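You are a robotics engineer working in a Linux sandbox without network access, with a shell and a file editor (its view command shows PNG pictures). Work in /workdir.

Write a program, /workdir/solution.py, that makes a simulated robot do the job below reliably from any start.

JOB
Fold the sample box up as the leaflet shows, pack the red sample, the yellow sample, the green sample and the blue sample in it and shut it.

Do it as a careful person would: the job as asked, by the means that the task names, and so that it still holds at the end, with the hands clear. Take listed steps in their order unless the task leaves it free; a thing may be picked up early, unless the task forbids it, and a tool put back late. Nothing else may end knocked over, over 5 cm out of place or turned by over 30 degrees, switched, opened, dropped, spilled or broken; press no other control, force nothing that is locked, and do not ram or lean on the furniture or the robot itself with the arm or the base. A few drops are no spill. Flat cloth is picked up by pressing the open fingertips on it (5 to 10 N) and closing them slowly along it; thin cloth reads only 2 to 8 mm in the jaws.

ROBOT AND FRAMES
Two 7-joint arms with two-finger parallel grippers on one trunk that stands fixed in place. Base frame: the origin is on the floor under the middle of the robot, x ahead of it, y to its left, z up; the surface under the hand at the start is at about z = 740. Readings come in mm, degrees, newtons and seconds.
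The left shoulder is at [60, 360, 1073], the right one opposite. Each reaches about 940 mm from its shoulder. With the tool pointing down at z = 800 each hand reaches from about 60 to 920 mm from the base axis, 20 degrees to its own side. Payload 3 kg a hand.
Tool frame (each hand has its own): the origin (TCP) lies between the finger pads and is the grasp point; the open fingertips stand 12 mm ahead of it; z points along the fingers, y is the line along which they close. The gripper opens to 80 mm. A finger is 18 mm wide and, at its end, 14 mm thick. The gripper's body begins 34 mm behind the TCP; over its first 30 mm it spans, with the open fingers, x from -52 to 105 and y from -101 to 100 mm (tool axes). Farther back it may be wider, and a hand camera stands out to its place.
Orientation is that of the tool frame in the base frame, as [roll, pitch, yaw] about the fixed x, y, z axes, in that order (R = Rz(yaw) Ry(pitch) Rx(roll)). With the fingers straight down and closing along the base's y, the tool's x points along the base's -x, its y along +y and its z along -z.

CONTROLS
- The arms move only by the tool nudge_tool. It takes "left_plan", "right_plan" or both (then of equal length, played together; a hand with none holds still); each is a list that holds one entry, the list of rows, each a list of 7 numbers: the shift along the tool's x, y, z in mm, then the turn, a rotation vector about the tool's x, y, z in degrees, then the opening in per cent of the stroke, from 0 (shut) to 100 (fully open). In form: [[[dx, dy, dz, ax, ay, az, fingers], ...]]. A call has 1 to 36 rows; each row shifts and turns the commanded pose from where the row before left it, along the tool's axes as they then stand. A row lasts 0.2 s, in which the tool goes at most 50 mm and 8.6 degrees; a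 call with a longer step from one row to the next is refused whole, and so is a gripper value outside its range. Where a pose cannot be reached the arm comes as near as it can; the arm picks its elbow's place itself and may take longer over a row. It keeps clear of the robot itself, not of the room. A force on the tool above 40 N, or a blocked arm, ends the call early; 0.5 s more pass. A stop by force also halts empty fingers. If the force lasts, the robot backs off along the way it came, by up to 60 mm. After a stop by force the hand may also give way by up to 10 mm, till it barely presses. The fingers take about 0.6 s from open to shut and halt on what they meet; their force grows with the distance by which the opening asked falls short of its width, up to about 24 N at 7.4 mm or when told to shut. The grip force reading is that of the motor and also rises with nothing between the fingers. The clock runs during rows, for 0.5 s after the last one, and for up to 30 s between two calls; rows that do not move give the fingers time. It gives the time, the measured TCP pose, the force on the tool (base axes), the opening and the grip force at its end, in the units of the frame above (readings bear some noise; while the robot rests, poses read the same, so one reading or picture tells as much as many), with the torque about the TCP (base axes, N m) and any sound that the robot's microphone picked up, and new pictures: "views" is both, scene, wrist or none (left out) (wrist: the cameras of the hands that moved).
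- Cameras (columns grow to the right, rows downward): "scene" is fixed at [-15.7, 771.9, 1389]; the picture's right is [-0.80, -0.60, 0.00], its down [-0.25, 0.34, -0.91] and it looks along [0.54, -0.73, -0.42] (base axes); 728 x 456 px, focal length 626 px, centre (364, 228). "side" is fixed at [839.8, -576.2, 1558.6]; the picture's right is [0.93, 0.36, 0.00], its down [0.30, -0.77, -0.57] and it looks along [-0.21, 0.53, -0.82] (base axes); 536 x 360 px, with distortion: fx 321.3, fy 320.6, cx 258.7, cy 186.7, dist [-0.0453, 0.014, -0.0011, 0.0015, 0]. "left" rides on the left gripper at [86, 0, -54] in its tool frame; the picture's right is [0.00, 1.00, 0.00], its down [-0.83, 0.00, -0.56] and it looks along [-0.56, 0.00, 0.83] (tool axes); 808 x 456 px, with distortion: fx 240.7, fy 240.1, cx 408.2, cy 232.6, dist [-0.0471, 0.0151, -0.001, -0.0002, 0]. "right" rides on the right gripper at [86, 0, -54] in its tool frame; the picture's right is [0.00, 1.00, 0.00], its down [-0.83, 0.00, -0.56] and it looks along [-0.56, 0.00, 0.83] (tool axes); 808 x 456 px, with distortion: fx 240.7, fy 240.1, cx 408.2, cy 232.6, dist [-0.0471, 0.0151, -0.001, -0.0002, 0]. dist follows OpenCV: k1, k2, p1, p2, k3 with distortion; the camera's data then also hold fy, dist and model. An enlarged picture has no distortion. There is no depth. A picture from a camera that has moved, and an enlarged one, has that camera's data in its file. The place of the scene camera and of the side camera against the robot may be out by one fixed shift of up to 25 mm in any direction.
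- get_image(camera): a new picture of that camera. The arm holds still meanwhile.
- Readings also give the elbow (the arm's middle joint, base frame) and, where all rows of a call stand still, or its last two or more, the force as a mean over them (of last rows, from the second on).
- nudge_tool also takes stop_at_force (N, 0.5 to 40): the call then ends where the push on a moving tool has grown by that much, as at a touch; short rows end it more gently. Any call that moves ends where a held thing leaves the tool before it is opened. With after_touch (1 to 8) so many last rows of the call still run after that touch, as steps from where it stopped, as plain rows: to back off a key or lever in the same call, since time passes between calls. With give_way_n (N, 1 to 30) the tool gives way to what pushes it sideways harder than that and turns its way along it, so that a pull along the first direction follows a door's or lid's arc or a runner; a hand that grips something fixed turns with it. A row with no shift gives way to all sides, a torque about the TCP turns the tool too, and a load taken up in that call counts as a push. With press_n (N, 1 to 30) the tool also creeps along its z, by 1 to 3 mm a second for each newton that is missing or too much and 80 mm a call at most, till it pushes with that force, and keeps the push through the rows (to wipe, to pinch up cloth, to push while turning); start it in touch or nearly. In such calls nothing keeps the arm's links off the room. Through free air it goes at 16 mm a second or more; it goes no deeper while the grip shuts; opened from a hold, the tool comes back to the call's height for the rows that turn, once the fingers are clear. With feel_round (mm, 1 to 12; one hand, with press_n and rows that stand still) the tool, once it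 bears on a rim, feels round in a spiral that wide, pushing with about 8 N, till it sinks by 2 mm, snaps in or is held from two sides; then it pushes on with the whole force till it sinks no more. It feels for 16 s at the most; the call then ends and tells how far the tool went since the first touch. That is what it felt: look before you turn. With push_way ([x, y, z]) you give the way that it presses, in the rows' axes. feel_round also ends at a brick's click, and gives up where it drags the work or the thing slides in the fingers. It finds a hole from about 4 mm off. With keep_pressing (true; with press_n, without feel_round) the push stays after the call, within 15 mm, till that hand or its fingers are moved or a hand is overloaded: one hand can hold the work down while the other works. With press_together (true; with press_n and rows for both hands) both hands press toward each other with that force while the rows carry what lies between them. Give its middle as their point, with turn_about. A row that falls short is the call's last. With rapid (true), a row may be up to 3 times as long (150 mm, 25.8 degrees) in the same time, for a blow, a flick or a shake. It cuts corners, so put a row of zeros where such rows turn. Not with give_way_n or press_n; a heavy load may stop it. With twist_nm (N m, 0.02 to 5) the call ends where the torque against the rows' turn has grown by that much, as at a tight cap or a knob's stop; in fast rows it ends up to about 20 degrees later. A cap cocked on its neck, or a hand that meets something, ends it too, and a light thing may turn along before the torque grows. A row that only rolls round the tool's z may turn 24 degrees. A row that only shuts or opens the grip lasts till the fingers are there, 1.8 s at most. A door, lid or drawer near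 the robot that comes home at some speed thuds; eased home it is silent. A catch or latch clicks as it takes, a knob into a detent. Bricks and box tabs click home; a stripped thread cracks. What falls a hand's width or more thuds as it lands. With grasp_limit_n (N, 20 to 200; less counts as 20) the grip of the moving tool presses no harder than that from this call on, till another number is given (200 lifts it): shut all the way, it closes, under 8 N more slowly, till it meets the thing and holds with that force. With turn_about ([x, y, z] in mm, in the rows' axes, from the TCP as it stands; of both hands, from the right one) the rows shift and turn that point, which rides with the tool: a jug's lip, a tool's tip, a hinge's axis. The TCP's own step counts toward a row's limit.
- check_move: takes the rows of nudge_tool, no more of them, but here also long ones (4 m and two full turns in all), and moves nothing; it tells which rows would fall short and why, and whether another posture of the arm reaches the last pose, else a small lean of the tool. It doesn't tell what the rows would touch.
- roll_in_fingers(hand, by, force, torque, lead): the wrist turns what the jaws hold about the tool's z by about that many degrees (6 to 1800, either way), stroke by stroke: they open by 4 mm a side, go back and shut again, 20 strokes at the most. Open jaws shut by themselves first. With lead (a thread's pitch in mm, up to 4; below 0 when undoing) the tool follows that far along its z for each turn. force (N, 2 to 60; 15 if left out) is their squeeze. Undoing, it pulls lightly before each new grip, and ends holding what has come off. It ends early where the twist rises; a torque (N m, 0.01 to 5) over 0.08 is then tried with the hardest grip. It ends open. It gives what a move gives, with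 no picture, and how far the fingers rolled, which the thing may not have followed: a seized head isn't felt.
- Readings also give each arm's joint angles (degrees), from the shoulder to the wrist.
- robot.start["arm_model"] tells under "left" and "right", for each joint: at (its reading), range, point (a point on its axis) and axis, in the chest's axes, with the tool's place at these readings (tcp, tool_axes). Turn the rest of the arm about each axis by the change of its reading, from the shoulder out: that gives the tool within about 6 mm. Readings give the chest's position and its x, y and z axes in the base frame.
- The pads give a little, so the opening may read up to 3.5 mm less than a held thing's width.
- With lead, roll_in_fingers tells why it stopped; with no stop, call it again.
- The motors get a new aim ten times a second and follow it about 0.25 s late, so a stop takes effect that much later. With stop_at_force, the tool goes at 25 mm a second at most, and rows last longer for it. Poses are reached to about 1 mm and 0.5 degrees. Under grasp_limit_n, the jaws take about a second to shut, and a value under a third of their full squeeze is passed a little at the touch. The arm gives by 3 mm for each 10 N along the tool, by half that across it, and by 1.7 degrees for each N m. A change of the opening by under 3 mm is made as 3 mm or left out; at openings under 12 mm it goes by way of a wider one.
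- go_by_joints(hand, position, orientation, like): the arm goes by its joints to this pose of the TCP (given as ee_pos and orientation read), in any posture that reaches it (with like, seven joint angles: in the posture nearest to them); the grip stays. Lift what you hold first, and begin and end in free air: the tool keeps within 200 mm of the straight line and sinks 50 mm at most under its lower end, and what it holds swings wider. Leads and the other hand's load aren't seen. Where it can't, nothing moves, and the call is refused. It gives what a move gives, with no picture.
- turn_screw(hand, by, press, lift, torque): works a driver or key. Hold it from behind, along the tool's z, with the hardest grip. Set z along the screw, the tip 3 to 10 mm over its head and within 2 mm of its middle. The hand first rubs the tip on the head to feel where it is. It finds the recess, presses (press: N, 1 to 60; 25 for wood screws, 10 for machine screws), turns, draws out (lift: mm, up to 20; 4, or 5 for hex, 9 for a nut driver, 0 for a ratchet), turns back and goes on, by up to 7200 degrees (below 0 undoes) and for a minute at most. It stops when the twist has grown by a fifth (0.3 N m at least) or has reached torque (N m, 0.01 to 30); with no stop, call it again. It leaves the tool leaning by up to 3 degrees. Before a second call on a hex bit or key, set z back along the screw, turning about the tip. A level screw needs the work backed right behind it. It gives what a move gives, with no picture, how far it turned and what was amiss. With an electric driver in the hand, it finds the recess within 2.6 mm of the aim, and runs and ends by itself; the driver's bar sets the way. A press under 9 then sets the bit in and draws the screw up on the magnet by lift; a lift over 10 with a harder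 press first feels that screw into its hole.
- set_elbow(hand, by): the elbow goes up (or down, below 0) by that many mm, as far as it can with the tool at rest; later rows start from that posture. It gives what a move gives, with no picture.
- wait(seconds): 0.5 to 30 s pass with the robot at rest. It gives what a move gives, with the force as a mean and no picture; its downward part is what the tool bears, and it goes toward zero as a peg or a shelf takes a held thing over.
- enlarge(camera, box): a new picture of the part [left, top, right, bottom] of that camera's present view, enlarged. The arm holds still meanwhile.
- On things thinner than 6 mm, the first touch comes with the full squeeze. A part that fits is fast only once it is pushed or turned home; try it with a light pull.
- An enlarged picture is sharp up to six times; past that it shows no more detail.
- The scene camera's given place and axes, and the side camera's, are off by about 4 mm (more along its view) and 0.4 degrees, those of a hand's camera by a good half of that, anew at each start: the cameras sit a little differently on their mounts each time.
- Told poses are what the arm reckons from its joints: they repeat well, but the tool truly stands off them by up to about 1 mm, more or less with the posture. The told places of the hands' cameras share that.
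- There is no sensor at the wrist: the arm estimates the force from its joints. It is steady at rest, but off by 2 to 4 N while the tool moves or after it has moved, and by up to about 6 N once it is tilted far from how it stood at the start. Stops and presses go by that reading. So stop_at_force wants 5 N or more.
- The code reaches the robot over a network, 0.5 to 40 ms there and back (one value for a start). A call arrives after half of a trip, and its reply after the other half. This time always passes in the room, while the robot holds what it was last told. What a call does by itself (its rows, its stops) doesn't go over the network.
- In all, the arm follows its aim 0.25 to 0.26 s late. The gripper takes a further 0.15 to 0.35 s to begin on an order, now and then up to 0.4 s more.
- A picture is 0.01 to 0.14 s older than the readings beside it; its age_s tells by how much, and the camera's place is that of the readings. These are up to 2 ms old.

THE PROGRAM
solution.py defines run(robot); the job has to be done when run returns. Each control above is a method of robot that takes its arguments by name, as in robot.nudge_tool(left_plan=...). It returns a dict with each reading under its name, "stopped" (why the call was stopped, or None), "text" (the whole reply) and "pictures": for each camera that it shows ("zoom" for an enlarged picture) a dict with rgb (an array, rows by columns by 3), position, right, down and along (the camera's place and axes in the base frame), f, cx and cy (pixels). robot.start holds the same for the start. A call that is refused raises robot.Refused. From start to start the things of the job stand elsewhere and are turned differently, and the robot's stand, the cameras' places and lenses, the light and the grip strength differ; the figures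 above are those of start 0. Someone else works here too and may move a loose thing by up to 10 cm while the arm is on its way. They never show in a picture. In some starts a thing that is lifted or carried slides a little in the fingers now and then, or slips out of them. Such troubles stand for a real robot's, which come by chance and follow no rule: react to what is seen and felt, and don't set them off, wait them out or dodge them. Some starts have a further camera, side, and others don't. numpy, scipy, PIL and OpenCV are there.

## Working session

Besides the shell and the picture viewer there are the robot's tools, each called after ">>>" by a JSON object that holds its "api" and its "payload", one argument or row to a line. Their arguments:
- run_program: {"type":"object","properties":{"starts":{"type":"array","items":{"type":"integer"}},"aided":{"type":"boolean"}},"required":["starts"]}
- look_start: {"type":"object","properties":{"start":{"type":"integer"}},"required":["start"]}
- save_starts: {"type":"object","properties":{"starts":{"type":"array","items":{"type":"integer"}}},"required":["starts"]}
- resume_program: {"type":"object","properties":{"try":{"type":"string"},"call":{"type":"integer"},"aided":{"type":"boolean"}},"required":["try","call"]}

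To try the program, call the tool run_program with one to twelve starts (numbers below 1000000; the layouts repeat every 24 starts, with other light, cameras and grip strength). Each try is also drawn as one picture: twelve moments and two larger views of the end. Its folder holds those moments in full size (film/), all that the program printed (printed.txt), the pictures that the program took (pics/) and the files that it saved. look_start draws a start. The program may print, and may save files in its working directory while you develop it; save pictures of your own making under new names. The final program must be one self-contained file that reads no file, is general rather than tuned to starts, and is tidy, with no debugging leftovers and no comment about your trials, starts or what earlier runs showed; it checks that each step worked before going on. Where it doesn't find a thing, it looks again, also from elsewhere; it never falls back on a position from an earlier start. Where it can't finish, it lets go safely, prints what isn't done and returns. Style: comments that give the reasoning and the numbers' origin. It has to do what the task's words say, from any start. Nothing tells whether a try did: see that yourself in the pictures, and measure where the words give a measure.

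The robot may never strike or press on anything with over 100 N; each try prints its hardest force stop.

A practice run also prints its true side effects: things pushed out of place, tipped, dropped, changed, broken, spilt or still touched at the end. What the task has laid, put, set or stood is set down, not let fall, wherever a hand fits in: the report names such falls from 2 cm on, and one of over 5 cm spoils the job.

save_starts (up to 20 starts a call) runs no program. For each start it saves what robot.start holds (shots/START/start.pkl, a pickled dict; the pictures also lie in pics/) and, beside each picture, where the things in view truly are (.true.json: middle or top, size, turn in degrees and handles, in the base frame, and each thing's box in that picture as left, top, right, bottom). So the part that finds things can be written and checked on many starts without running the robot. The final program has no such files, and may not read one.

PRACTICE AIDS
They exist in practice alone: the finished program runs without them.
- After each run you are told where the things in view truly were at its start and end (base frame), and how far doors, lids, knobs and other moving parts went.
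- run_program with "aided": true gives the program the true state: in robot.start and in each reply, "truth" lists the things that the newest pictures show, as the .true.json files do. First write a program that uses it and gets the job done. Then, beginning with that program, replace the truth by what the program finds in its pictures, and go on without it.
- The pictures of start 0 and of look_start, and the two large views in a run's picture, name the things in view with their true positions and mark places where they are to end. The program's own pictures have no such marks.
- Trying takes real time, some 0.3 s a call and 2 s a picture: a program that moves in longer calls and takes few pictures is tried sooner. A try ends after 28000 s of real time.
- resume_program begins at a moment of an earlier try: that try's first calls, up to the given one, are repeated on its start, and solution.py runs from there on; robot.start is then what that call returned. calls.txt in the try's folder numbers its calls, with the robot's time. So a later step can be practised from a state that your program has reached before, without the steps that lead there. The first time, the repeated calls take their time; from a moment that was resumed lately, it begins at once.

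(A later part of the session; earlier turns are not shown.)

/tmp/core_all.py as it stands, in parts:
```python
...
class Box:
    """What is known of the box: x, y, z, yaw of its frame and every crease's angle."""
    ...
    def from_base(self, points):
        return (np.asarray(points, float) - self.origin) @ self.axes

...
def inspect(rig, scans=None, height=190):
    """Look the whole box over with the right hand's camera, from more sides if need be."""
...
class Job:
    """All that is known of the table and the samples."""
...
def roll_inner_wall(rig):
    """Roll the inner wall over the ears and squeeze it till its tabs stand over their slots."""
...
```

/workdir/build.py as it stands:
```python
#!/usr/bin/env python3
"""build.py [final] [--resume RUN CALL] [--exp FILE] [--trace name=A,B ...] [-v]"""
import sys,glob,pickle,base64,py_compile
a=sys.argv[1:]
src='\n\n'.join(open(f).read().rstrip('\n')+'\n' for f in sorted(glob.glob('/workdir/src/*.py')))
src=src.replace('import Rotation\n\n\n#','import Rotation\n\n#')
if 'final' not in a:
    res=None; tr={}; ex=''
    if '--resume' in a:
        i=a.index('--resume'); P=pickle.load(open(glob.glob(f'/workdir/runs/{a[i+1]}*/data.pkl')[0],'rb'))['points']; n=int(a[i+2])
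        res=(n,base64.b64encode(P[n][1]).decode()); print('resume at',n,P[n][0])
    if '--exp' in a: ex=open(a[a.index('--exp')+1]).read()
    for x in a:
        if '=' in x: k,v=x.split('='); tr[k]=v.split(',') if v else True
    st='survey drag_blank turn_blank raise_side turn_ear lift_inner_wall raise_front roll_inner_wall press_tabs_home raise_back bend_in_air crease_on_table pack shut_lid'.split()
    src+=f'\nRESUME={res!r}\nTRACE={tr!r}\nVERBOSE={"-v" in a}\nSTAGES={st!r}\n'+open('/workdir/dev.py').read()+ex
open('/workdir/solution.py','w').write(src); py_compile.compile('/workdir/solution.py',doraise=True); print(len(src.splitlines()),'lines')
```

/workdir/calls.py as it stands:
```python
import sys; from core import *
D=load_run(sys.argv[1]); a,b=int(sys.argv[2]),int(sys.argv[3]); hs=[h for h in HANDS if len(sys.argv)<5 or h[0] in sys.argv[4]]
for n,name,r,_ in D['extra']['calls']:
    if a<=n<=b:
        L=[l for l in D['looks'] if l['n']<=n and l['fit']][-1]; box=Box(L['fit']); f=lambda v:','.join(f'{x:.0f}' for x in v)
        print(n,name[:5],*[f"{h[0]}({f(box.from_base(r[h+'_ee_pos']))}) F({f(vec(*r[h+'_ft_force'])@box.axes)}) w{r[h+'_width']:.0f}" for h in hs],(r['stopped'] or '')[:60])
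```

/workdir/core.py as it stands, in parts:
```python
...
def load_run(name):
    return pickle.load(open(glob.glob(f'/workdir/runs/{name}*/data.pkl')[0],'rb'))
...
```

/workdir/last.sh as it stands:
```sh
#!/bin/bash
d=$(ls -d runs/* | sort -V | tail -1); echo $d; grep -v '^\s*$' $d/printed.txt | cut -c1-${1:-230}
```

```bash
cd /workdir; python3 calls.py 079_start5 110 114 | cut -c1-150;  python3 calls.py 079_start8 162 166 | cut -c1-150; python3 calls.py 079_start3 451 455 | cut -c1-150; echo S8; python3 calls.py 079_start8 349 394 l | cut -c1-100 | awk 'NR<22||NR>33'; echo S7; python3 calls.py 079_start7 325 352 l | cut -c1-100; grep -v '^\s*$' runs/079_start12/printed.txt | tail -22 | cut -c1-150
```

```text
110 nudge l(-28,53,16) F(-4,7,26) w80 r(156,-53,56) F(-1,1,2) w0 
111 nudge l(-28,53,16) F(-3,5,24) w80 r(155,-53,15) F(-3,1,7) w0 
112 nudge l(-28,53,16) F(-4,5,25) w80 r(149,-55,15) F(10,0,3) w0 
113 nudge l(-28,53,16) F(-4,6,25) w80 r(115,-54,53) F(4,-1,4) w0 
114 nudge l(-28,53,16) F(1,2,2) w80 r(113,-52,66) F(0,0,1) w0 stopped in row 2 (left hand): the force on the tool passed i
162 nudge l(23,52,16) F(-7,7,26) w80 r(-156,-53,54) F(0,0,1) w0 
163 nudge l(23,52,16) F(-6,7,25) w80 r(-156,-53,12) F(1,-0,2) w0 
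164 nudge l(26,52,15) F(0,4,23) w80 r(-143,-54,11) F(-10,-4,3) w0 
165 nudge l(27,51,16) F(3,2,22) w79 r(-104,-53,52) F(-4,-1,4) w0 
166 nudge l(25,51,17) F(-1,-1,1) w80 r(-105,-51,65) F(-0,1,2) w0 stopped in row 2 (left hand): the force on the tool passed i
451 nudge l(3,22,16) F(-6,5,19) w80 r(-1,-187,230) F(-1,1,-0) w80 
452 nudge l(3,22,16) F(-8,7,25) w80 r(-1,-187,230) F(-1,1,-0) w80 
453 nudge l(3,22,16) F(-7,6,24) w80 r(1,-189,188) F(-1,1,1) w80 
454 nudge l(3,22,16) F(-7,6,25) w80 r(0,-224,138) F(-2,2,-1) w80 
455 nudge l(3,21,16) F(0,1,2) w79 r(-1,-222,138) F(-1,1,2) w3 stopped in row 1 (left hand): the force on the tool passed i
S8
350 nudge l(1,180,99) F(-1,-1,-0) w38 
351 nudge l(2,181,83) F(-1,-0,0) w38 
352 nudge l(2,77,62) F(-2,-1,5) w38 
353 nudge l(2,70,60) F(0,1,5) w34 
354 nudge l(3,65,57) F(-1,3,4) w37 
355 nudge l(3,62,53) F(-1,1,6) w34 
356 nudge l(3,60,50) F(-1,1,10) w31 
357 nudge l(3,59,43) F(-0,1,10) w26 
358 nudge l(4,61,38) F(-1,-0,3) w22 stopped in row 4 (left hand): the held thing left the tool; 
359 nudge l(2,61,36) F(-1,-1,1) w22 stopped in row 2 (left hand): the held thing left the tool; 
360 nudge l(2,62,36) F(-2,-2,7) w22 
361 nudge l(3,60,32) F(-1,0,3) w32 
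362 nudge l(1,54,27) F(-1,0,1) w43 
363 nudge l(2,54,22) F(-0,0,2) w42 
364 nudge l(2,55,18) F(-1,1,2) w40 
365 nudge l(1,58,17) F(-1,1,0) w35 
366 nudge l(1,61,16) F(-1,-3,-0) w34 
367 nudge l(1,64,16) F(-1,-1,0) w32 
368 nudge l(1,66,16) F(-2,-3,0) w32 
369 nudge l(1,69,16) F(-1,-3,0) w32 
370 nudge l(1,69,16) F(-1,-2,0) w32 
383 nudge l(1,69,16) F(-0,-1,0) w31 
384 nudge l(1,69,16) F(-0,-1,0) w31 
385 nudge l(1,69,16) F(-0,-1,0) w31 
386 nudge l(2,69,16) F(-3,2,13) w31 
387 nudge l(2,69,16) F(-0,0,0) w14 
388 nudge l(3,68,16) F(-6,5,20) w14 
389 nudge l(1,69,16) F(-0,0,3) w50 
390 nudge l(2,69,110) F(-1,-0,-0) w50 
391 nudge l(2,69,110) F(-1,-0,-0) w50 
392 nudge l(1,69,150) F(-0,-0,-1) w50 
393 nudge l(-79,330,260) F(-1,-0,-0) w50 
394 nudge l(-79,329,260) F(-1,-1,1) w50 
S7
326 nudge l(-3,182,98) F(-1,-1,0) w38 
327 nudge l(-3,181,84) F(-1,-0,0) w38 
328 nudge l(-3,77,62) F(-0,-0,5) w38 
329 nudge l(-3,70,60) F(-2,2,5) w34 
330 nudge l(-2,66,58) F(-2,5,8) w36 
331 nudge l(-1,62,53) F(-1,4,8) w36 
332 nudge l(-2,60,48) F(0,1,8) w32 
333 nudge l(-2,61,43) F(-0,1,9) w26 
334 nudge l(-2,62,39) F(-2,2,2) w22 stopped in row 4 (left hand): the held thing left the tool; 
335 nudge l(-1,63,38) F(-1,-1,9) w21 
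336 nudge l(-3,59,32) F(-2,-1,4) w33 
337 nudge l(-2,55,28) F(-0,-1,2) w42 
338 nudge l(-3,55,21) F(-1,-1,2) w42 
339 nudge l(-3,57,18) F(-1,-0,1) w38 stopped in row 5 (left hand): the held thing left the tool; 
340 nudge l(-3,57,19) F(-0,-0,0) w38 
341 nudge l(-3,59,19) F(-1,-0,2) w22 stopped in row 4 (left hand): the held thing left the tool; 
342 nudge l(-3,59,19) F(-1,-0,3) w30 
343 nudge l(-3,61,18) F(-2,-2,4) w24 
344 nudge l(-3,64,18) F(-2,0,3) w19 
345 nudge l(-3,67,18) F(-1,-1,0) w11 stopped in row 3 (left hand): the held thing left the tool; 
346 nudge l(-3,67,18) F(-2,-0,2) w11 
347 nudge l(-2,71,17) F(-2,-1,1) w9 
348 nudge l(-2,71,17) F(-2,-0,0) w9 
349 nudge l(-2,70,17) F(-2,0,9) w9 
350 nudge l(-2,70,17) F(-2,-1,1) w9 
351 nudge l(-1,69,16) F(-6,5,23) w9 
352 nudge l(-2,70,15) F(-2,0,1) w50 
>> #397 bend_in_air[('wing', 1)] t=838 real=1306
#418 look2 ok 413/452 24s d(0.1,-0.4,0.6) NS86/90 BW44/44 LID-1/-1 FWG53/52
>> #418 bend_in_air[('wing', -1)] t=882 real=1394
#439 look2 ok 419/456 14s d(-0.6,-0.0,-0.1) NS87/90 BW45/45 LID0/0 NW52/51
>> #439 bend_in_air['flap'] t=940 real=1478
#460 look2 ok 433/463 0s d(-0.6,0.0,0.1) NS86/90 BW9/10 LID0/-0 FL58/55
>> #460 crease_on_table['flap'] t=996 real=1550
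#482 look2 ok 429/451 2s d(0.2,-0.4,0.1) FL75/73
>> #482 crease_on_table[('wing', 1)] t=1048 real=1625
#504 look2 ok 435/449 3s d(-0.4,-0.4,-0.0) FWG97/96
>> #504 crease_on_table[('wing', -1)] t=1104 real=1702
#526 look2 ok 430/455 0s d(-0.2,-0.3,0.4) NW96/95
>> #526 raise_back t=1160 real=1774
   hand gap -8 at 539
#549 look2 ok 421/460 1s d(-0.7,-0.8,0.7) NS86/90 BW45/45 LID1/0
>> #549 pack['red'] t=1223 real=1888
   right cost1 askew0 aside0 lean10 open50 (800,-97)->(636,-245,181)
   off [ 0.5 -0.7 15.4] -1 tilt 0 BW45 |596,-222,0 y0 t0
#577 look2 ok 424/463 1s d(0.2,-1.1,0.6) NS85/90 BW46/45 LID1/0 FWG100/96
>> #577 pack['yellow'] t=1272 real=1959
Stopped at: packing the yellow sample. Not done: packing the samples, shutting the lid.
END 659 NS90 FS90 NFE90 FFE90 FW89 WT85 IW94 FL73 NW95 FWG96 |596,-222,0 y0 t0 real=2069
```

```bash
cd /workdir; cat src/80_lid*
```

```text
# ---------------------------------------------------------------------------
# The back wall and the lid with its wings and flap
# ---------------------------------------------------------------------------

HIGH = 230.0  # clears the lid when it stands up
# For the wings and the flap: a point on the crease, the way out, the way along the crease.
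HEMS = {("wing", 1): (vec(LID_U, -216, 0), X, -Y), ("wing", -1): (vec(-LID_U, -216, 0), -X, -Y),
        "flap": (vec(0, FLAP_V, 0), -Y, -X)}
LEANING = {"back": (-2, 95), "lid": (-4, 100)}


def raise_back(rig, work, length):
    """Tip the tray toward the left hand, so that the right gets a finger under the lid's end.

    length is how far that end lies from the back wall's crease.
    """
    def tipped(angle, opening=0):
        pivot, turn = vec(0, HALF_V + CARD / 2, 0), rot(X, -angle)
        return pivot + turn @ (vec(-20, 68.5, 40) - pivot), turn @ tool(0), opening

    axes, opening = tool(0, 40, -Y), 60 if rig.box["flap"] < 20 else 80

    def hook(v, z):
        """The tip of the lower pad at (v, z)."""
        return vec(20, v, z) - TIP * axes[:, 2] + opening / 2 * axes[:, 1], axes, opening

    def arc(angle, radius=length - 20):
        c, s = cos_sin(angle)
        return hook(-HALF_V - radius * c, radius * s)

    rig.hover("right", hook(-85 - length, 0), HIGH)
    come_over(rig, "left", tipped(0, 40), 110)
    rig.descend("left", tipped(0, 40))
    rig.grip("left", 0)
    if not 5 < rig.width("left") < 13:
        raise Trouble("the front wall is not in the jaws")
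    # The hold serves to set the box square again, which the folding has nudged.
    rig.box = rig.box.changed({key: work[key] for key in PLACE})
    rig.go("left", tipped(0), step=6, turn=3)
    rig.hover("right", hook(-85 - length, 0), HIGH)
    rig.go("left", *sweep(tipped, 0, 15, 5), step=5, turn=3)
    rig.go("right", hook(-80 - length, 75), step=20)
    rig.sync("right")
    under = 21 if rig.box["flap"] < 20 else 24
    hooked = 32 if rig.box["flap"] < 20 else 45
    rig.go("right", arc(under), *sweep(arc, under, hooked, 3), step=10)
    rig.go("left", *sweep(tipped, 15, 0, 5), (tipped(0)[0] - 3 * Z, None, None), step=4, turn=3)
    rig.go("right", *sweep(arc, hooked, 98, 12), step=12)
    rig.wait(SET_TIME)
    rig.go("right", *sweep(arc, 98, 37, 9), arc(37, length + 30), arc(50, length + 80), step=15)
    rig.grip("left", 50)
    rig.rise("left", 110, step=20)
    rig.box = rig.box.changed({"back": 41, "lid": 9})


def bend_in_air(rig, name):
    """Pinch a wing or the flap of the leaning lid and turn the hand about its crease."""
    hinge, outward, along = HEMS[name]
    # The fingers come 30 degrees off a wing's crease: any squarer, the arm would not reach.
    cone, aside = (90, 0) if name == "flap" else (30, FINGER_HALF)
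    flip = 180 * (name == ("wing", -1))  # keeps the last joint off its end

    def pinch(back, angle, lift=0.0, opening=0):
        c, s = cos_sin(angle)
        spoke = c * outward + s * Z
        c, s = cos_sin(cone)
        behind, x = c * along + s * spoke, s * along - c * spoke
        turn, shift = unfold({"back": back})["lid"]
        return (turn @ (hinge + 24 * spoke + lift * Z + TIP * behind - aside * x) + shift,
                turn @ np.stack([x, np.cross(x, behind), -behind], 1) @ rot(Z, flip), opening)

    rig.hover("right", pinch(35, 45, 60, 80), HIGH)
    hold_down(rig, "left", 0, 28, tool(-90, 8, Y))
    # The open hand comes down half turned and a little too deep, so the lid meets its pad.
    lean = rig.box["back"] + 0.75 * rig.box["lid"] - 10
    rig.go("right", pinch(lean, 45, 60, 80), step=20)
    rig.sync("right")
    rig.go("right", pinch(lean, 45, 0, 80), step=10)
    rig.grip("right", 0)
    if not 0.5 < rig.width("right") < 6:
        raise Trouble("the card is not in the jaws")
    # By the flap, which comes last, the lid is laid down again.
    end = 0 if name == "flap" else 45
    rig.go("right", *sweep(pinch, (lean, 45), (end, 98), 8), step=12)
    rig.wait(5 if name == "flap" else 0.5)
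    rig.grip("right", 50)
    rig.shift("right", -60 * rig.aimed("right")[1][:, 2], step=20)
    rig.rise("left", 110, step=20)
    rig.box = rig.box.changed({name: 50, **({"back": 6, "lid": 5} if name == "flap" else {})})


def crease_on_table(rig, name):
    """Lay a wing or the flap over onto the lid with one fingertip, the table backing the lid."""
    hinge, outward, _ = HEMS[name]
    # A wing must keep 95 degrees to pass inside the side. The flap must keep under 90: the
    # box has no latch, and only the flap's spring against the front wall holds the lid.
    if name == "flap":
        axes, lead, furthest = tool(0), 2, 128
    else:
        axes, lead, furthest, hinge = tool(90), 5, 165, hinge + 36 * Y

    def pad(out, z):
        """The outer pad so far beyond the crease, its tip so far above it."""
        return hinge + (out - 25) * outward + (z + TIP + CARD / 2) * Z, axes, 50

    def against(angle):
        """Leading a little, since the pushed lid gives way."""
        c, s = cos_sin(angle)
        return pad(26 * c + CARD / 2 * s - lead * min(1, (180 - angle) / 60), 26 * s - CARD / 2 * c)

    rig.hover("right", pad(42, 0), 130)
    hold_down(rig, "left", 0, 28, tool(-90, 8, Y))
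    glance(rig, ["right"])
    # The pad takes the cut edge 10 mm above its tip, and by it draws the lid down flat.
    edge = on_panel(name, rig.box.state, hinge + FLAP * outward) - hinge
    out, z = edge @ outward, edge[2] - CARD / 2 - 10
    rig.descend("right", pad(out + 16, z))
    rig.go("right", pad(out - 3, z), *sweep(against, 80, furthest, 8), step=4)
    rig.wait(SET_TIME)
    rig.go("right", *sweep(against, furthest, 90, 6), pad(12, 28), step=8)
    step_off(rig, "right", 100)
    rig.box = rig.box.changed({name: 0.59 * furthest})


def fold_lid(job):
    """Back wall up, wings and flap in. They set only on the table, so the wall goes up twice."""
    rig, work = job.rig, job.work

    def leaning():
        return rig.box["back"] > 25

    insist(job, "raising the back wall", lambda: raise_back(rig, work, -FLAP_V + FLAP - HALF_V), leaning, LEANING, HIGH)
    for name in HEMS:
        insist(job, "bending a wing or the flap", lambda: bend_in_air(rig, name),
               lambda: rig.box[name] > 35, {**LEANING, name: (-4, 110)}, HIGH)
    for name, least in (("flap", 64), (("wing", 1), 91), (("wing", -1), 91)):
        insist(job, "creasing a wing or the flap", lambda: crease_on_table(rig, name),
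               lambda: rig.box[name] > least, {name: (20, 130)})
    insist(job, "raising the back wall", lambda: raise_back(rig, work, -FLAP_V - HALF_V), leaning, LEANING, HIGH)


def shut_lid(rig):
    """The right hand swings the lid over while the left steadies the box, then tucks the flap in."""
    def on_lid(back, lid, lean=30):
        """The shut fingertips on the lid's outer face, 95 mm from its crease."""
        axes = tool(90, lean, -Y)
        turn, shift = unfold({"back": back, "lid": lid})["lid"]
        point = turn @ vec(0, LID_V - 95, -CARD / 2) + shift
        return point - TIP * axes[:, 2] - 7.5 * abs(turn[:, 2] @ axes[:, 0]) * turn[:, 2], axes, 0

    def corner(v, z):
        """The left hand, leaning back, with its fingertips' lowest corner at (v, z)."""
        axes = tool(-90, 25, Y)
        return vec(0, v, z) - axes @ vec(-FINGER_HALF, 0, TIP), axes, 80

    def on_flap(angle):
        _, v, z = on_panel("flap", {"back": 90.5, "lid": 69, "flap": angle}, (0, FLAP_V - FLAP, -CARD / 2))
        return corner(v - 1.2, z - 2.7)

    back, lid = rig.box["back"] - 5, rig.box["lid"] - 4
    lean = np.clip(80 - 0.52 * (back + lid), 30, 60)
    behind, axes, _ = on_lid(back, lid, lean)
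    rig.hover("right", (behind + vec(0, -45, 100), axes, 0), HIGH)
    hold_down(rig, "left", 0, 70, tool(-90, 45, Y), newtons=20, top=RIM)
    behind, axes, _ = on_lid(back, lid, lean)
    rig.go("right", (behind + vec(0, -45, 100), axes, 0), (behind + vec(0, -40, 5), axes, 0), step=20)
    rig.sync("right")
    upright = min(lid + 8, 58)
    rig.go("right", on_lid(back, lid, lean), *sweep(on_lid, (back, lid, lean), (88, upright, 30), 8),
           *sweep(on_lid, (88, upright), (90.5, 58), 6), step=12)
    # Straight up first: a finger that slid on the wall would drag the box along.
    rig.shift("left", 12 * Z, step=4)
    rig.shift("left", 40 * Y, step=10)
    rig.go("left", corner(95, 62), step=5)
    rig.go("right", on_lid(90.5, 69), step=6)
    rig.go("left", on_flap(rig.box["flap"]), *sweep(on_flap, rig.box["flap"], 102, 5), step=3, hold=1)
    for angle in (75, 81):
        rig.go("right", on_lid(90, angle), step=4, hold=1)
        if rig.force("right")[2] > 15:
            raise Trouble("the lid jams")
    rig.shift("left", vec(0, 30, 10), step=10)
    rig.shift("left", vec(0, 60, 60), step=20)
    # A little past level: the lid comes up again by some degrees.
    for angle in (86, 90, 93, 96):
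        rig.go("right", on_lid(90, angle), step=4, hold=1)
        if rig.force("right")[2] > 12:
            break
    rig.wait(SET_TIME)
    rig.go("right", on_lid(90, 88), on_lid(90, 80), step=2)
    rig.shift("right", vec(0, -50, 80), step=10)
    rig.box = rig.box.changed({"back": 88, "lid": 93, "flap": 86})
```

```bash
cd /workdir; cat > /tmp/e5.py <<'EOF'
def experiment(robot):
    job=Job(robot); rig=job.rig
    roll_inner_wall(rig)
    inspect(rig,{"front": (-2, 95), "top": (-4, 120)})
EOF
./build.py --exp /tmp/e5.py --resume 079_start8 340 roll_inner_wall=FW,WT,IW,NFE,FFE,NS,FS
```

```text
resume at 340 roll_inner_wall
2353 lines
```

>>> {"api": "resume_program", "payload": {
  "try": "079_start8",
  "call": 340,
  "aided": true
}}

```text
start 8: the program ran to its end; ended at 775 s after 44 calls; force stops 1, the hardest at 40 N; side effects: none; picture: runs/080_start8/film.png
truly, at the start (base frame, mm): sample box middle [650.0, -245.0, 741.0], turned -169.0 degrees; red sample middle [660.0, 96.0, 755.0], turned 15.0 degrees; sample box inside top [650.0, -247.0, 743.0], turned -169.0 degrees; yellow sample middle [591.0, -15.0, 755.0], turned -133.0 degrees; green sample middle [753.0, -14.0, 755.0], turned -131.0 degrees; blue sample middle [871.0, 40.0, 755.0], turned 45.0 degrees; piston needle middle [397.0, 210.0, 772.0], turned 90.0 degrees; piston needle middle [397.0, 260.0, 772.0], turned 90.0 degrees; sample box right side middle [538.0, -266.0, 741.0], turned to 0.0 degrees (shut 90.0, open 0.0); piston needle middle [397.0, 310.0, 772.0], turned 90.0 degrees; sample box right back ear middle [555.0, -358.0, 741.0], turned to 0.0 degrees (shut 90.0, open 0.0); leaflet middle [737.0, 410.0, 873.0], turned -90.0 degrees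; sample box right front ear middle [520.0, -171.0, 741.0], turned to -0.0 degrees (shut 90.0, open 0.0); valve spring middle [349.0, 210.0, 760.0], turned 90.0 degrees; needle stand middle [373.0, 260.0, 757.0], turned -90.0 degrees; valve spring middle [349.0, 260.0, 760.0], turned 90.0 degrees
truly, at the end (base frame, mm): sample box middle [605.0, -188.0, 742.0], turned -179.0 degrees; red sample middle [660.0, 96.0, 755.0], turned 15.0 degrees; sample box inside top [606.0, -189.0, 743.0], turned -179.0 degrees; yellow sample middle [591.0, 50.0, 755.0], turned -180.0 degrees; green sample middle [753.0, -14.0, 755.0], turned -131.0 degrees; blue sample middle [871.0, 40.0, 755.0], turned 45.0 degrees; sample box right back ear middle [541.0, -256.0, 764.0], turned to 91.9 degrees (shut 90.0, open 0.0); sample box wall top middle [604.0, -119.0, 787.0], turned to 78.7 degrees (shut 90.0, open 0.0); sample box right side middle [514.0, -189.0, 764.0], turned to 90.4 degrees (shut 90.0, open 0.0); sample box left back ear middle [673.0, -254.0, 764.0], turned to 90.6 degrees (shut 90.0, open 0.0); sample box back wall middle [607.0, -282.0, 742.0], turned to -0.0 degrees (shut 90.0, open 0.0); sample box inner wall middle [604.0, -123.0, 766.0], turned to 100.2 degrees (shut 90.0, open 0.0); sample box left side middle [697.0, -186.0, 764.0], turned to 90.4 degrees (shut 90.0, open 0.0); sample box front wall middle [604.0, -116.0, 764.0], turned to 89.5 degrees (shut 90.0, open 0.0); sample box right front ear middle [541.0, -120.0, 764.0], turned to 89.6 degrees (shut 90.0, open 0.0); sample box left front ear middle [667.0, -118.0, 764.0], turned to 89.6 degrees (shut 90.0, open 0.0)
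truly, parts that move: sample box right side turns from 90 (shut) to 0 (open) degrees: 0 at the start, -0.7 to 157.5 on the way, 90.4 at the end; sample box right back ear turns from 90 (shut) to 0 (open) degrees: 0 at the start, -68.4 to 168.3 on the way, 91.9 at the end; sample box right front ear turns from 90 (shut) to 0 (open) degrees: -0 at the start, -68.4 to 154.6 on the way, 89.6 at the end; sample box back wall turns from 90 (shut) to 0 (open) degrees: -0 at the start, -1.8 to 1.3 on the way, -0 at the end; sample box right lid wing turns from 90 (shut) to 0 (open) degrees: 0 at the start, 0 to 0.1 on the way, 0.1 at the end; sample box front wall turns from 90 (shut) to 0 (open) degrees: -0 at the start, -0 to 90.7 on the way, 89.5 at the end; sample box lid turns from 90 (shut) to 0 (open) degrees: -0 at the start, -0.1 to 1.4 on the way, 0 at the end; sample box inner wall turns from 90 (shut) to 0 (open) degrees: 0 at the start, -0.9 to 109.1 on the way, 100.2 at the end
```

```bash
cd /workdir; ./last.sh 120 | sed 's/|.*//' | awk 'NR>9 && (NR<36 || NR>46)'; ls runs/080*/pics | head -50 | tr '\n' ' '
```

```text
  #351 l(-1,182,84) F(-0,-1,1) w38 FFE82 FW38 WT32 IW1 
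  #352 l(-1,77,62) F(-1,-1,5) w38 NFE88 FFE88 FW79 WT86 IW11 
  #353 l(-1,70,60) F(-1,1,4) w34 FS89 NFE96 FFE96 FW85 WT89 IW8 
  #354 l(-0,65,58) F(0,2,4) w37 FS89 NFE93 FFE93 FW91 WT89 IW8 
  #355 l(-0,62,53) F(-0,1,6) w34 FS90 NFE92 FFE92 FW91 WT96 IW10 
  #356 l(-0,59,49) F(-1,1,9) w31 FS90 NFE91 FFE92 FW91 WT99 IW15 
  #357 l(-0,60,45) F(-2,1,11) w26 FS90 NFE90 FFE90 FW91 WT99 IW29 
  #358 l(-0,62,39) F(-2,1,9) w23 FS90 NFE90 FFE90 FW90 WT99 IW46 
  #359 l(-1,58,34) F(-1,-2,4) w32 NS90 NFE90 FFE90 FW90 WT98 IW41 
  #360 l(-1,54,28) F(0,-3,1) w42 NS90 NFE90 FFE90 FW88 WT95 IW36 
  #361 l(-1,54,23) F(-3,-3,1) w42 FS90 NFE90 FFE90 FW88 WT95 IW37 
  #362 l(-1,55,20) F(-1,-4,0) w38 NS90 NFE90 FFE90 FW88 WT95 IW42 
  #363 l(-1,59,19) F(-2,0,-0) w30 FS90 NFE90 FFE90 FW88 WT97 IW54 
  #364 l(-1,61,17) F(0,-1,1) w25 FS90 NFE90 FFE90 FW89 WT97 IW61 
  #365 l(-1,63,18) F(-0,-4,2) w21 FS90 NFE90 FFE90 FW88 WT87 IW76 
  #366 l(-1,65,18) F(-3,-5,2) w18 FS90 NFE90 FFE90 FW89 WT79 IW88 
  #367 l(-2,67,18) F(1,-11,1) w18 FS90 NFE90 FFE90 FW89 WT78 IW91 
  #368 l(-2,67,18) F(1,-10,1) w17 FS90 NFE90 FFE90 FW89 WT76 IW93 
  #369 l(-2,68,16) F(-0,-7,1) w16 FS90 NFE90 FFE90 FW89 WT74 IW98 
  #370 l(-2,69,16) F(0,-5,1) w14 FS90 NFE90 FFE90 FW89 WT71 IW103 
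  #371 l(-1,71,17) F(-2,0,1) w9 FS90 NFE90 FFE90 FW90 WT71 IW109 
  #372 l(-1,71,16) F(-5,3,7) w9 FS90 NFE90 FFE90 FW90 WT71 IW109 
  #373 l(-1,71,16) F(2,-2,1) w9 FS90 NFE90 FFE90 FW90 WT72 IW109 
  #374 l(-1,71,15) F(-8,7,23) w9 FS90 NFE90 FFE90 FW90 WT79 IW102 
  #375 l(-1,71,15) F(-0,-0,-0) w49 NS90 NFE90 FFE90 FW90 WT79 IW100 
  #376 l(-1,71,110) F(-0,-1,-1) w49 NFE90 FFE90 FW90 WT79 IW100 
388_right.json 388_right.png 389_left.json 389_left.png 391_right.json 391_right.png 392_right.json 392_right.png 394_right.json 394_right.png 395_right.json 395_right.png 396_right.json 396_right.png 397_right.json 397_right.png 398_left.json 398_left.png 399_left.json 399_left.png 400_left.json 400_left.png 401_left.json 401_left.png 402_left.json 402_left.png 403_left.json 403_left.png 404_left.json 404_left.png 405_left.json 405_left.png 406_left.json 406_left.png 407_left.json 407_left.png 408_left.json 408_left.png 409_left.json 409_left.png 410_left.json 410_left.png 411_left.json 411_left.png 413_left.json 413_left.png 414_left.json 414_left.png 415_left.json 415_left.png 
```

```bash
cd /workdir; ls runs/079_start8/film; python3 - <<'EOF'
from core import *
D=load_run('079_start8')
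for l in D['looks']:
    if 339<l['n']<400: print(l['n'],[round(l['truth'][k],1) for k in ('x','y','yaw','front','top','inner')],[round(l['truth'][('ear',s,1)]) for s in (-1,1)],[round(l['truth'][('side',s)]) for s in (-1,1)],l['fit'] and [round(l['fit'][k],1) for k in 'xyz'])
import zlib
for s in (3,5,7,8,9,12,14,15,17,18,19,20):
    D=load_run(f'079_start{s}'); n0=[k for k,v in D['points'].items() if v[0].startswith('roll')][-1 if s==5 else 0]
    d=pickle.loads(zlib.decompress(D['points'][n0][1]))
    C=[c for c in D['extra']['calls'] if c[0]>n0 and c[1]=='nudge_tool' and not c[2]['stopped']]
    i=[k for k,c in enumerate(C) if 55<c[2]['left_ee_pos'][2]-740<68][0]
    L=[l for l in D['looks'] if l['n']<=C[i][0]][-1]; box=Box({**Box({}).state,**L['truth']})
    print(s,'g%.0f'%max(c[2]['left_gripper_force'] for c in C[:40]),' '.join('%.0f,%.0f,%.0f'%(*box.from_base(c[2]['left_ee_pos'])[1:],c[2]['left_width']) for c in C[i+4:i+19]))
EOF
```

```text
00_0s.png
01_41s.png
02_81s.png
03_120s.png
04_176s.png
05_250s.png
06_354s.png
07_506s.png
08_702s.png
09_825s.png
10_967s.png
11_1108s.png
340 [605.0, -189.0, 1.0, 38.0, 32.2, 1.4] [84, 82] [86, 84] [np.float64(604.6), np.float64(-188.0), np.float64(740.3)]
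343 [605.0, -189.0, 1.0, 38.0, 32.2, 1.4] [84, 82] [86, 84] [np.float64(604.8), np.float64(-188.2), np.float64(740.3)]
349 [605.0, -189.0, 1.0, 38.0, 32.2, 1.4] [84, 82] [86, 84] [np.float64(604.5), np.float64(-188.5), np.float64(740.3)]
398 [606.0, -186.0, 1.0, 52.1, 56.5, 59.8] [88, 88] [90, 90] [np.float64(605.1), np.float64(-185.2), np.float64(740.3)]
3 g41 61,50,31 61,43,26 63,36,20 59,33,32 54,28,42 55,22,42 56,20,38 59,18,29 62,18,24 64,18,20 67,18,14 71,17,9 71,17,9 70,16,9 70,16,9
5 g25 61,50,31 61,43,26 63,36,23 60,33,32 57,29,42 55,22,42 56,19,38 58,18,32 60,18,26 63,18,22 66,18,16 70,17,9 70,17,9 71,16,9 71,16,9
7 g44 59,49,32 60,43,26 62,38,21 58,32,33 54,28,42 54,22,42 56,20,38 58,19,30 60,18,24 63,18,19 66,18,11 70,18,9 70,18,9 69,17,9 69,17,9
8 g26 61,50,31 60,44,26 62,36,22 60,32,32 54,27,43 54,23,42 56,19,40 59,17,35 62,17,34 64,17,32 66,17,32 70,17,32 70,17,32 70,17,31 70,17,31
9 g31 60,50,31 60,44,26 62,38,22 58,34,32 54,29,42 55,23,42 55,20,38 57,18,31 61,18,25 63,19,21 66,19,16 70,18,9 70,17,9 70,17,9 70,17,9
12 g33 60,48,31 61,41,26 62,36,22 59,32,32 55,27,43 55,21,42 56,18,36 59,17,30 61,16,25 64,17,19 66,16,16 70,16,9 70,16,9 70,16,9 70,16,9
14 g41 61,50,31 61,43,26 63,36,23 60,34,32 56,28,42 56,23,42 57,18,37 59,18,30 62,17,24 65,17,19 68,17,11 72,17,9 72,17,9 71,16,9 71,16,9
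15 g30 61,50,31 60,44,26 63,38,21 59,34,32 54,29,43 55,23,43 55,20,38 59,18,29 61,17,25 64,18,21 68,17,18 70,17,17 70,17,17 71,17,16 71,17,16
17 g20 61,50,32 61,44,27 62,37,23 60,34,32 56,28,43 56,23,43 56,19,38 58,18,32 61,18,25 63,18,22 66,18,17 67,17,16 68,17,16 68,17,15 69,17,14
18 g22 61,49,31 60,43,27 62,37,22 60,33,32 55,28,43 55,22,43 56,19,38 58,18,32 61,17,25 64,18,20 66,18,18 68,17,16 68,17,16 69,16,14 69,16,13
19 g36 61,49,31 61,43,26 63,37,21 59,33,32 55,28,43 55,22,43 56,19,38 59,18,30 62,17,24 65,17,18 69,17,13 71,17,9 71,17,9 71,17,9 71,17,9
20 g8 61,51,31 60,184,26 120,185,26 120,184,26 328,259,26 328,259,26 328,259,26 175,120,38 175,119,38 175,119,38 175,119,38 175,120,38 175,120,38 175,99,38 173,84,38
```

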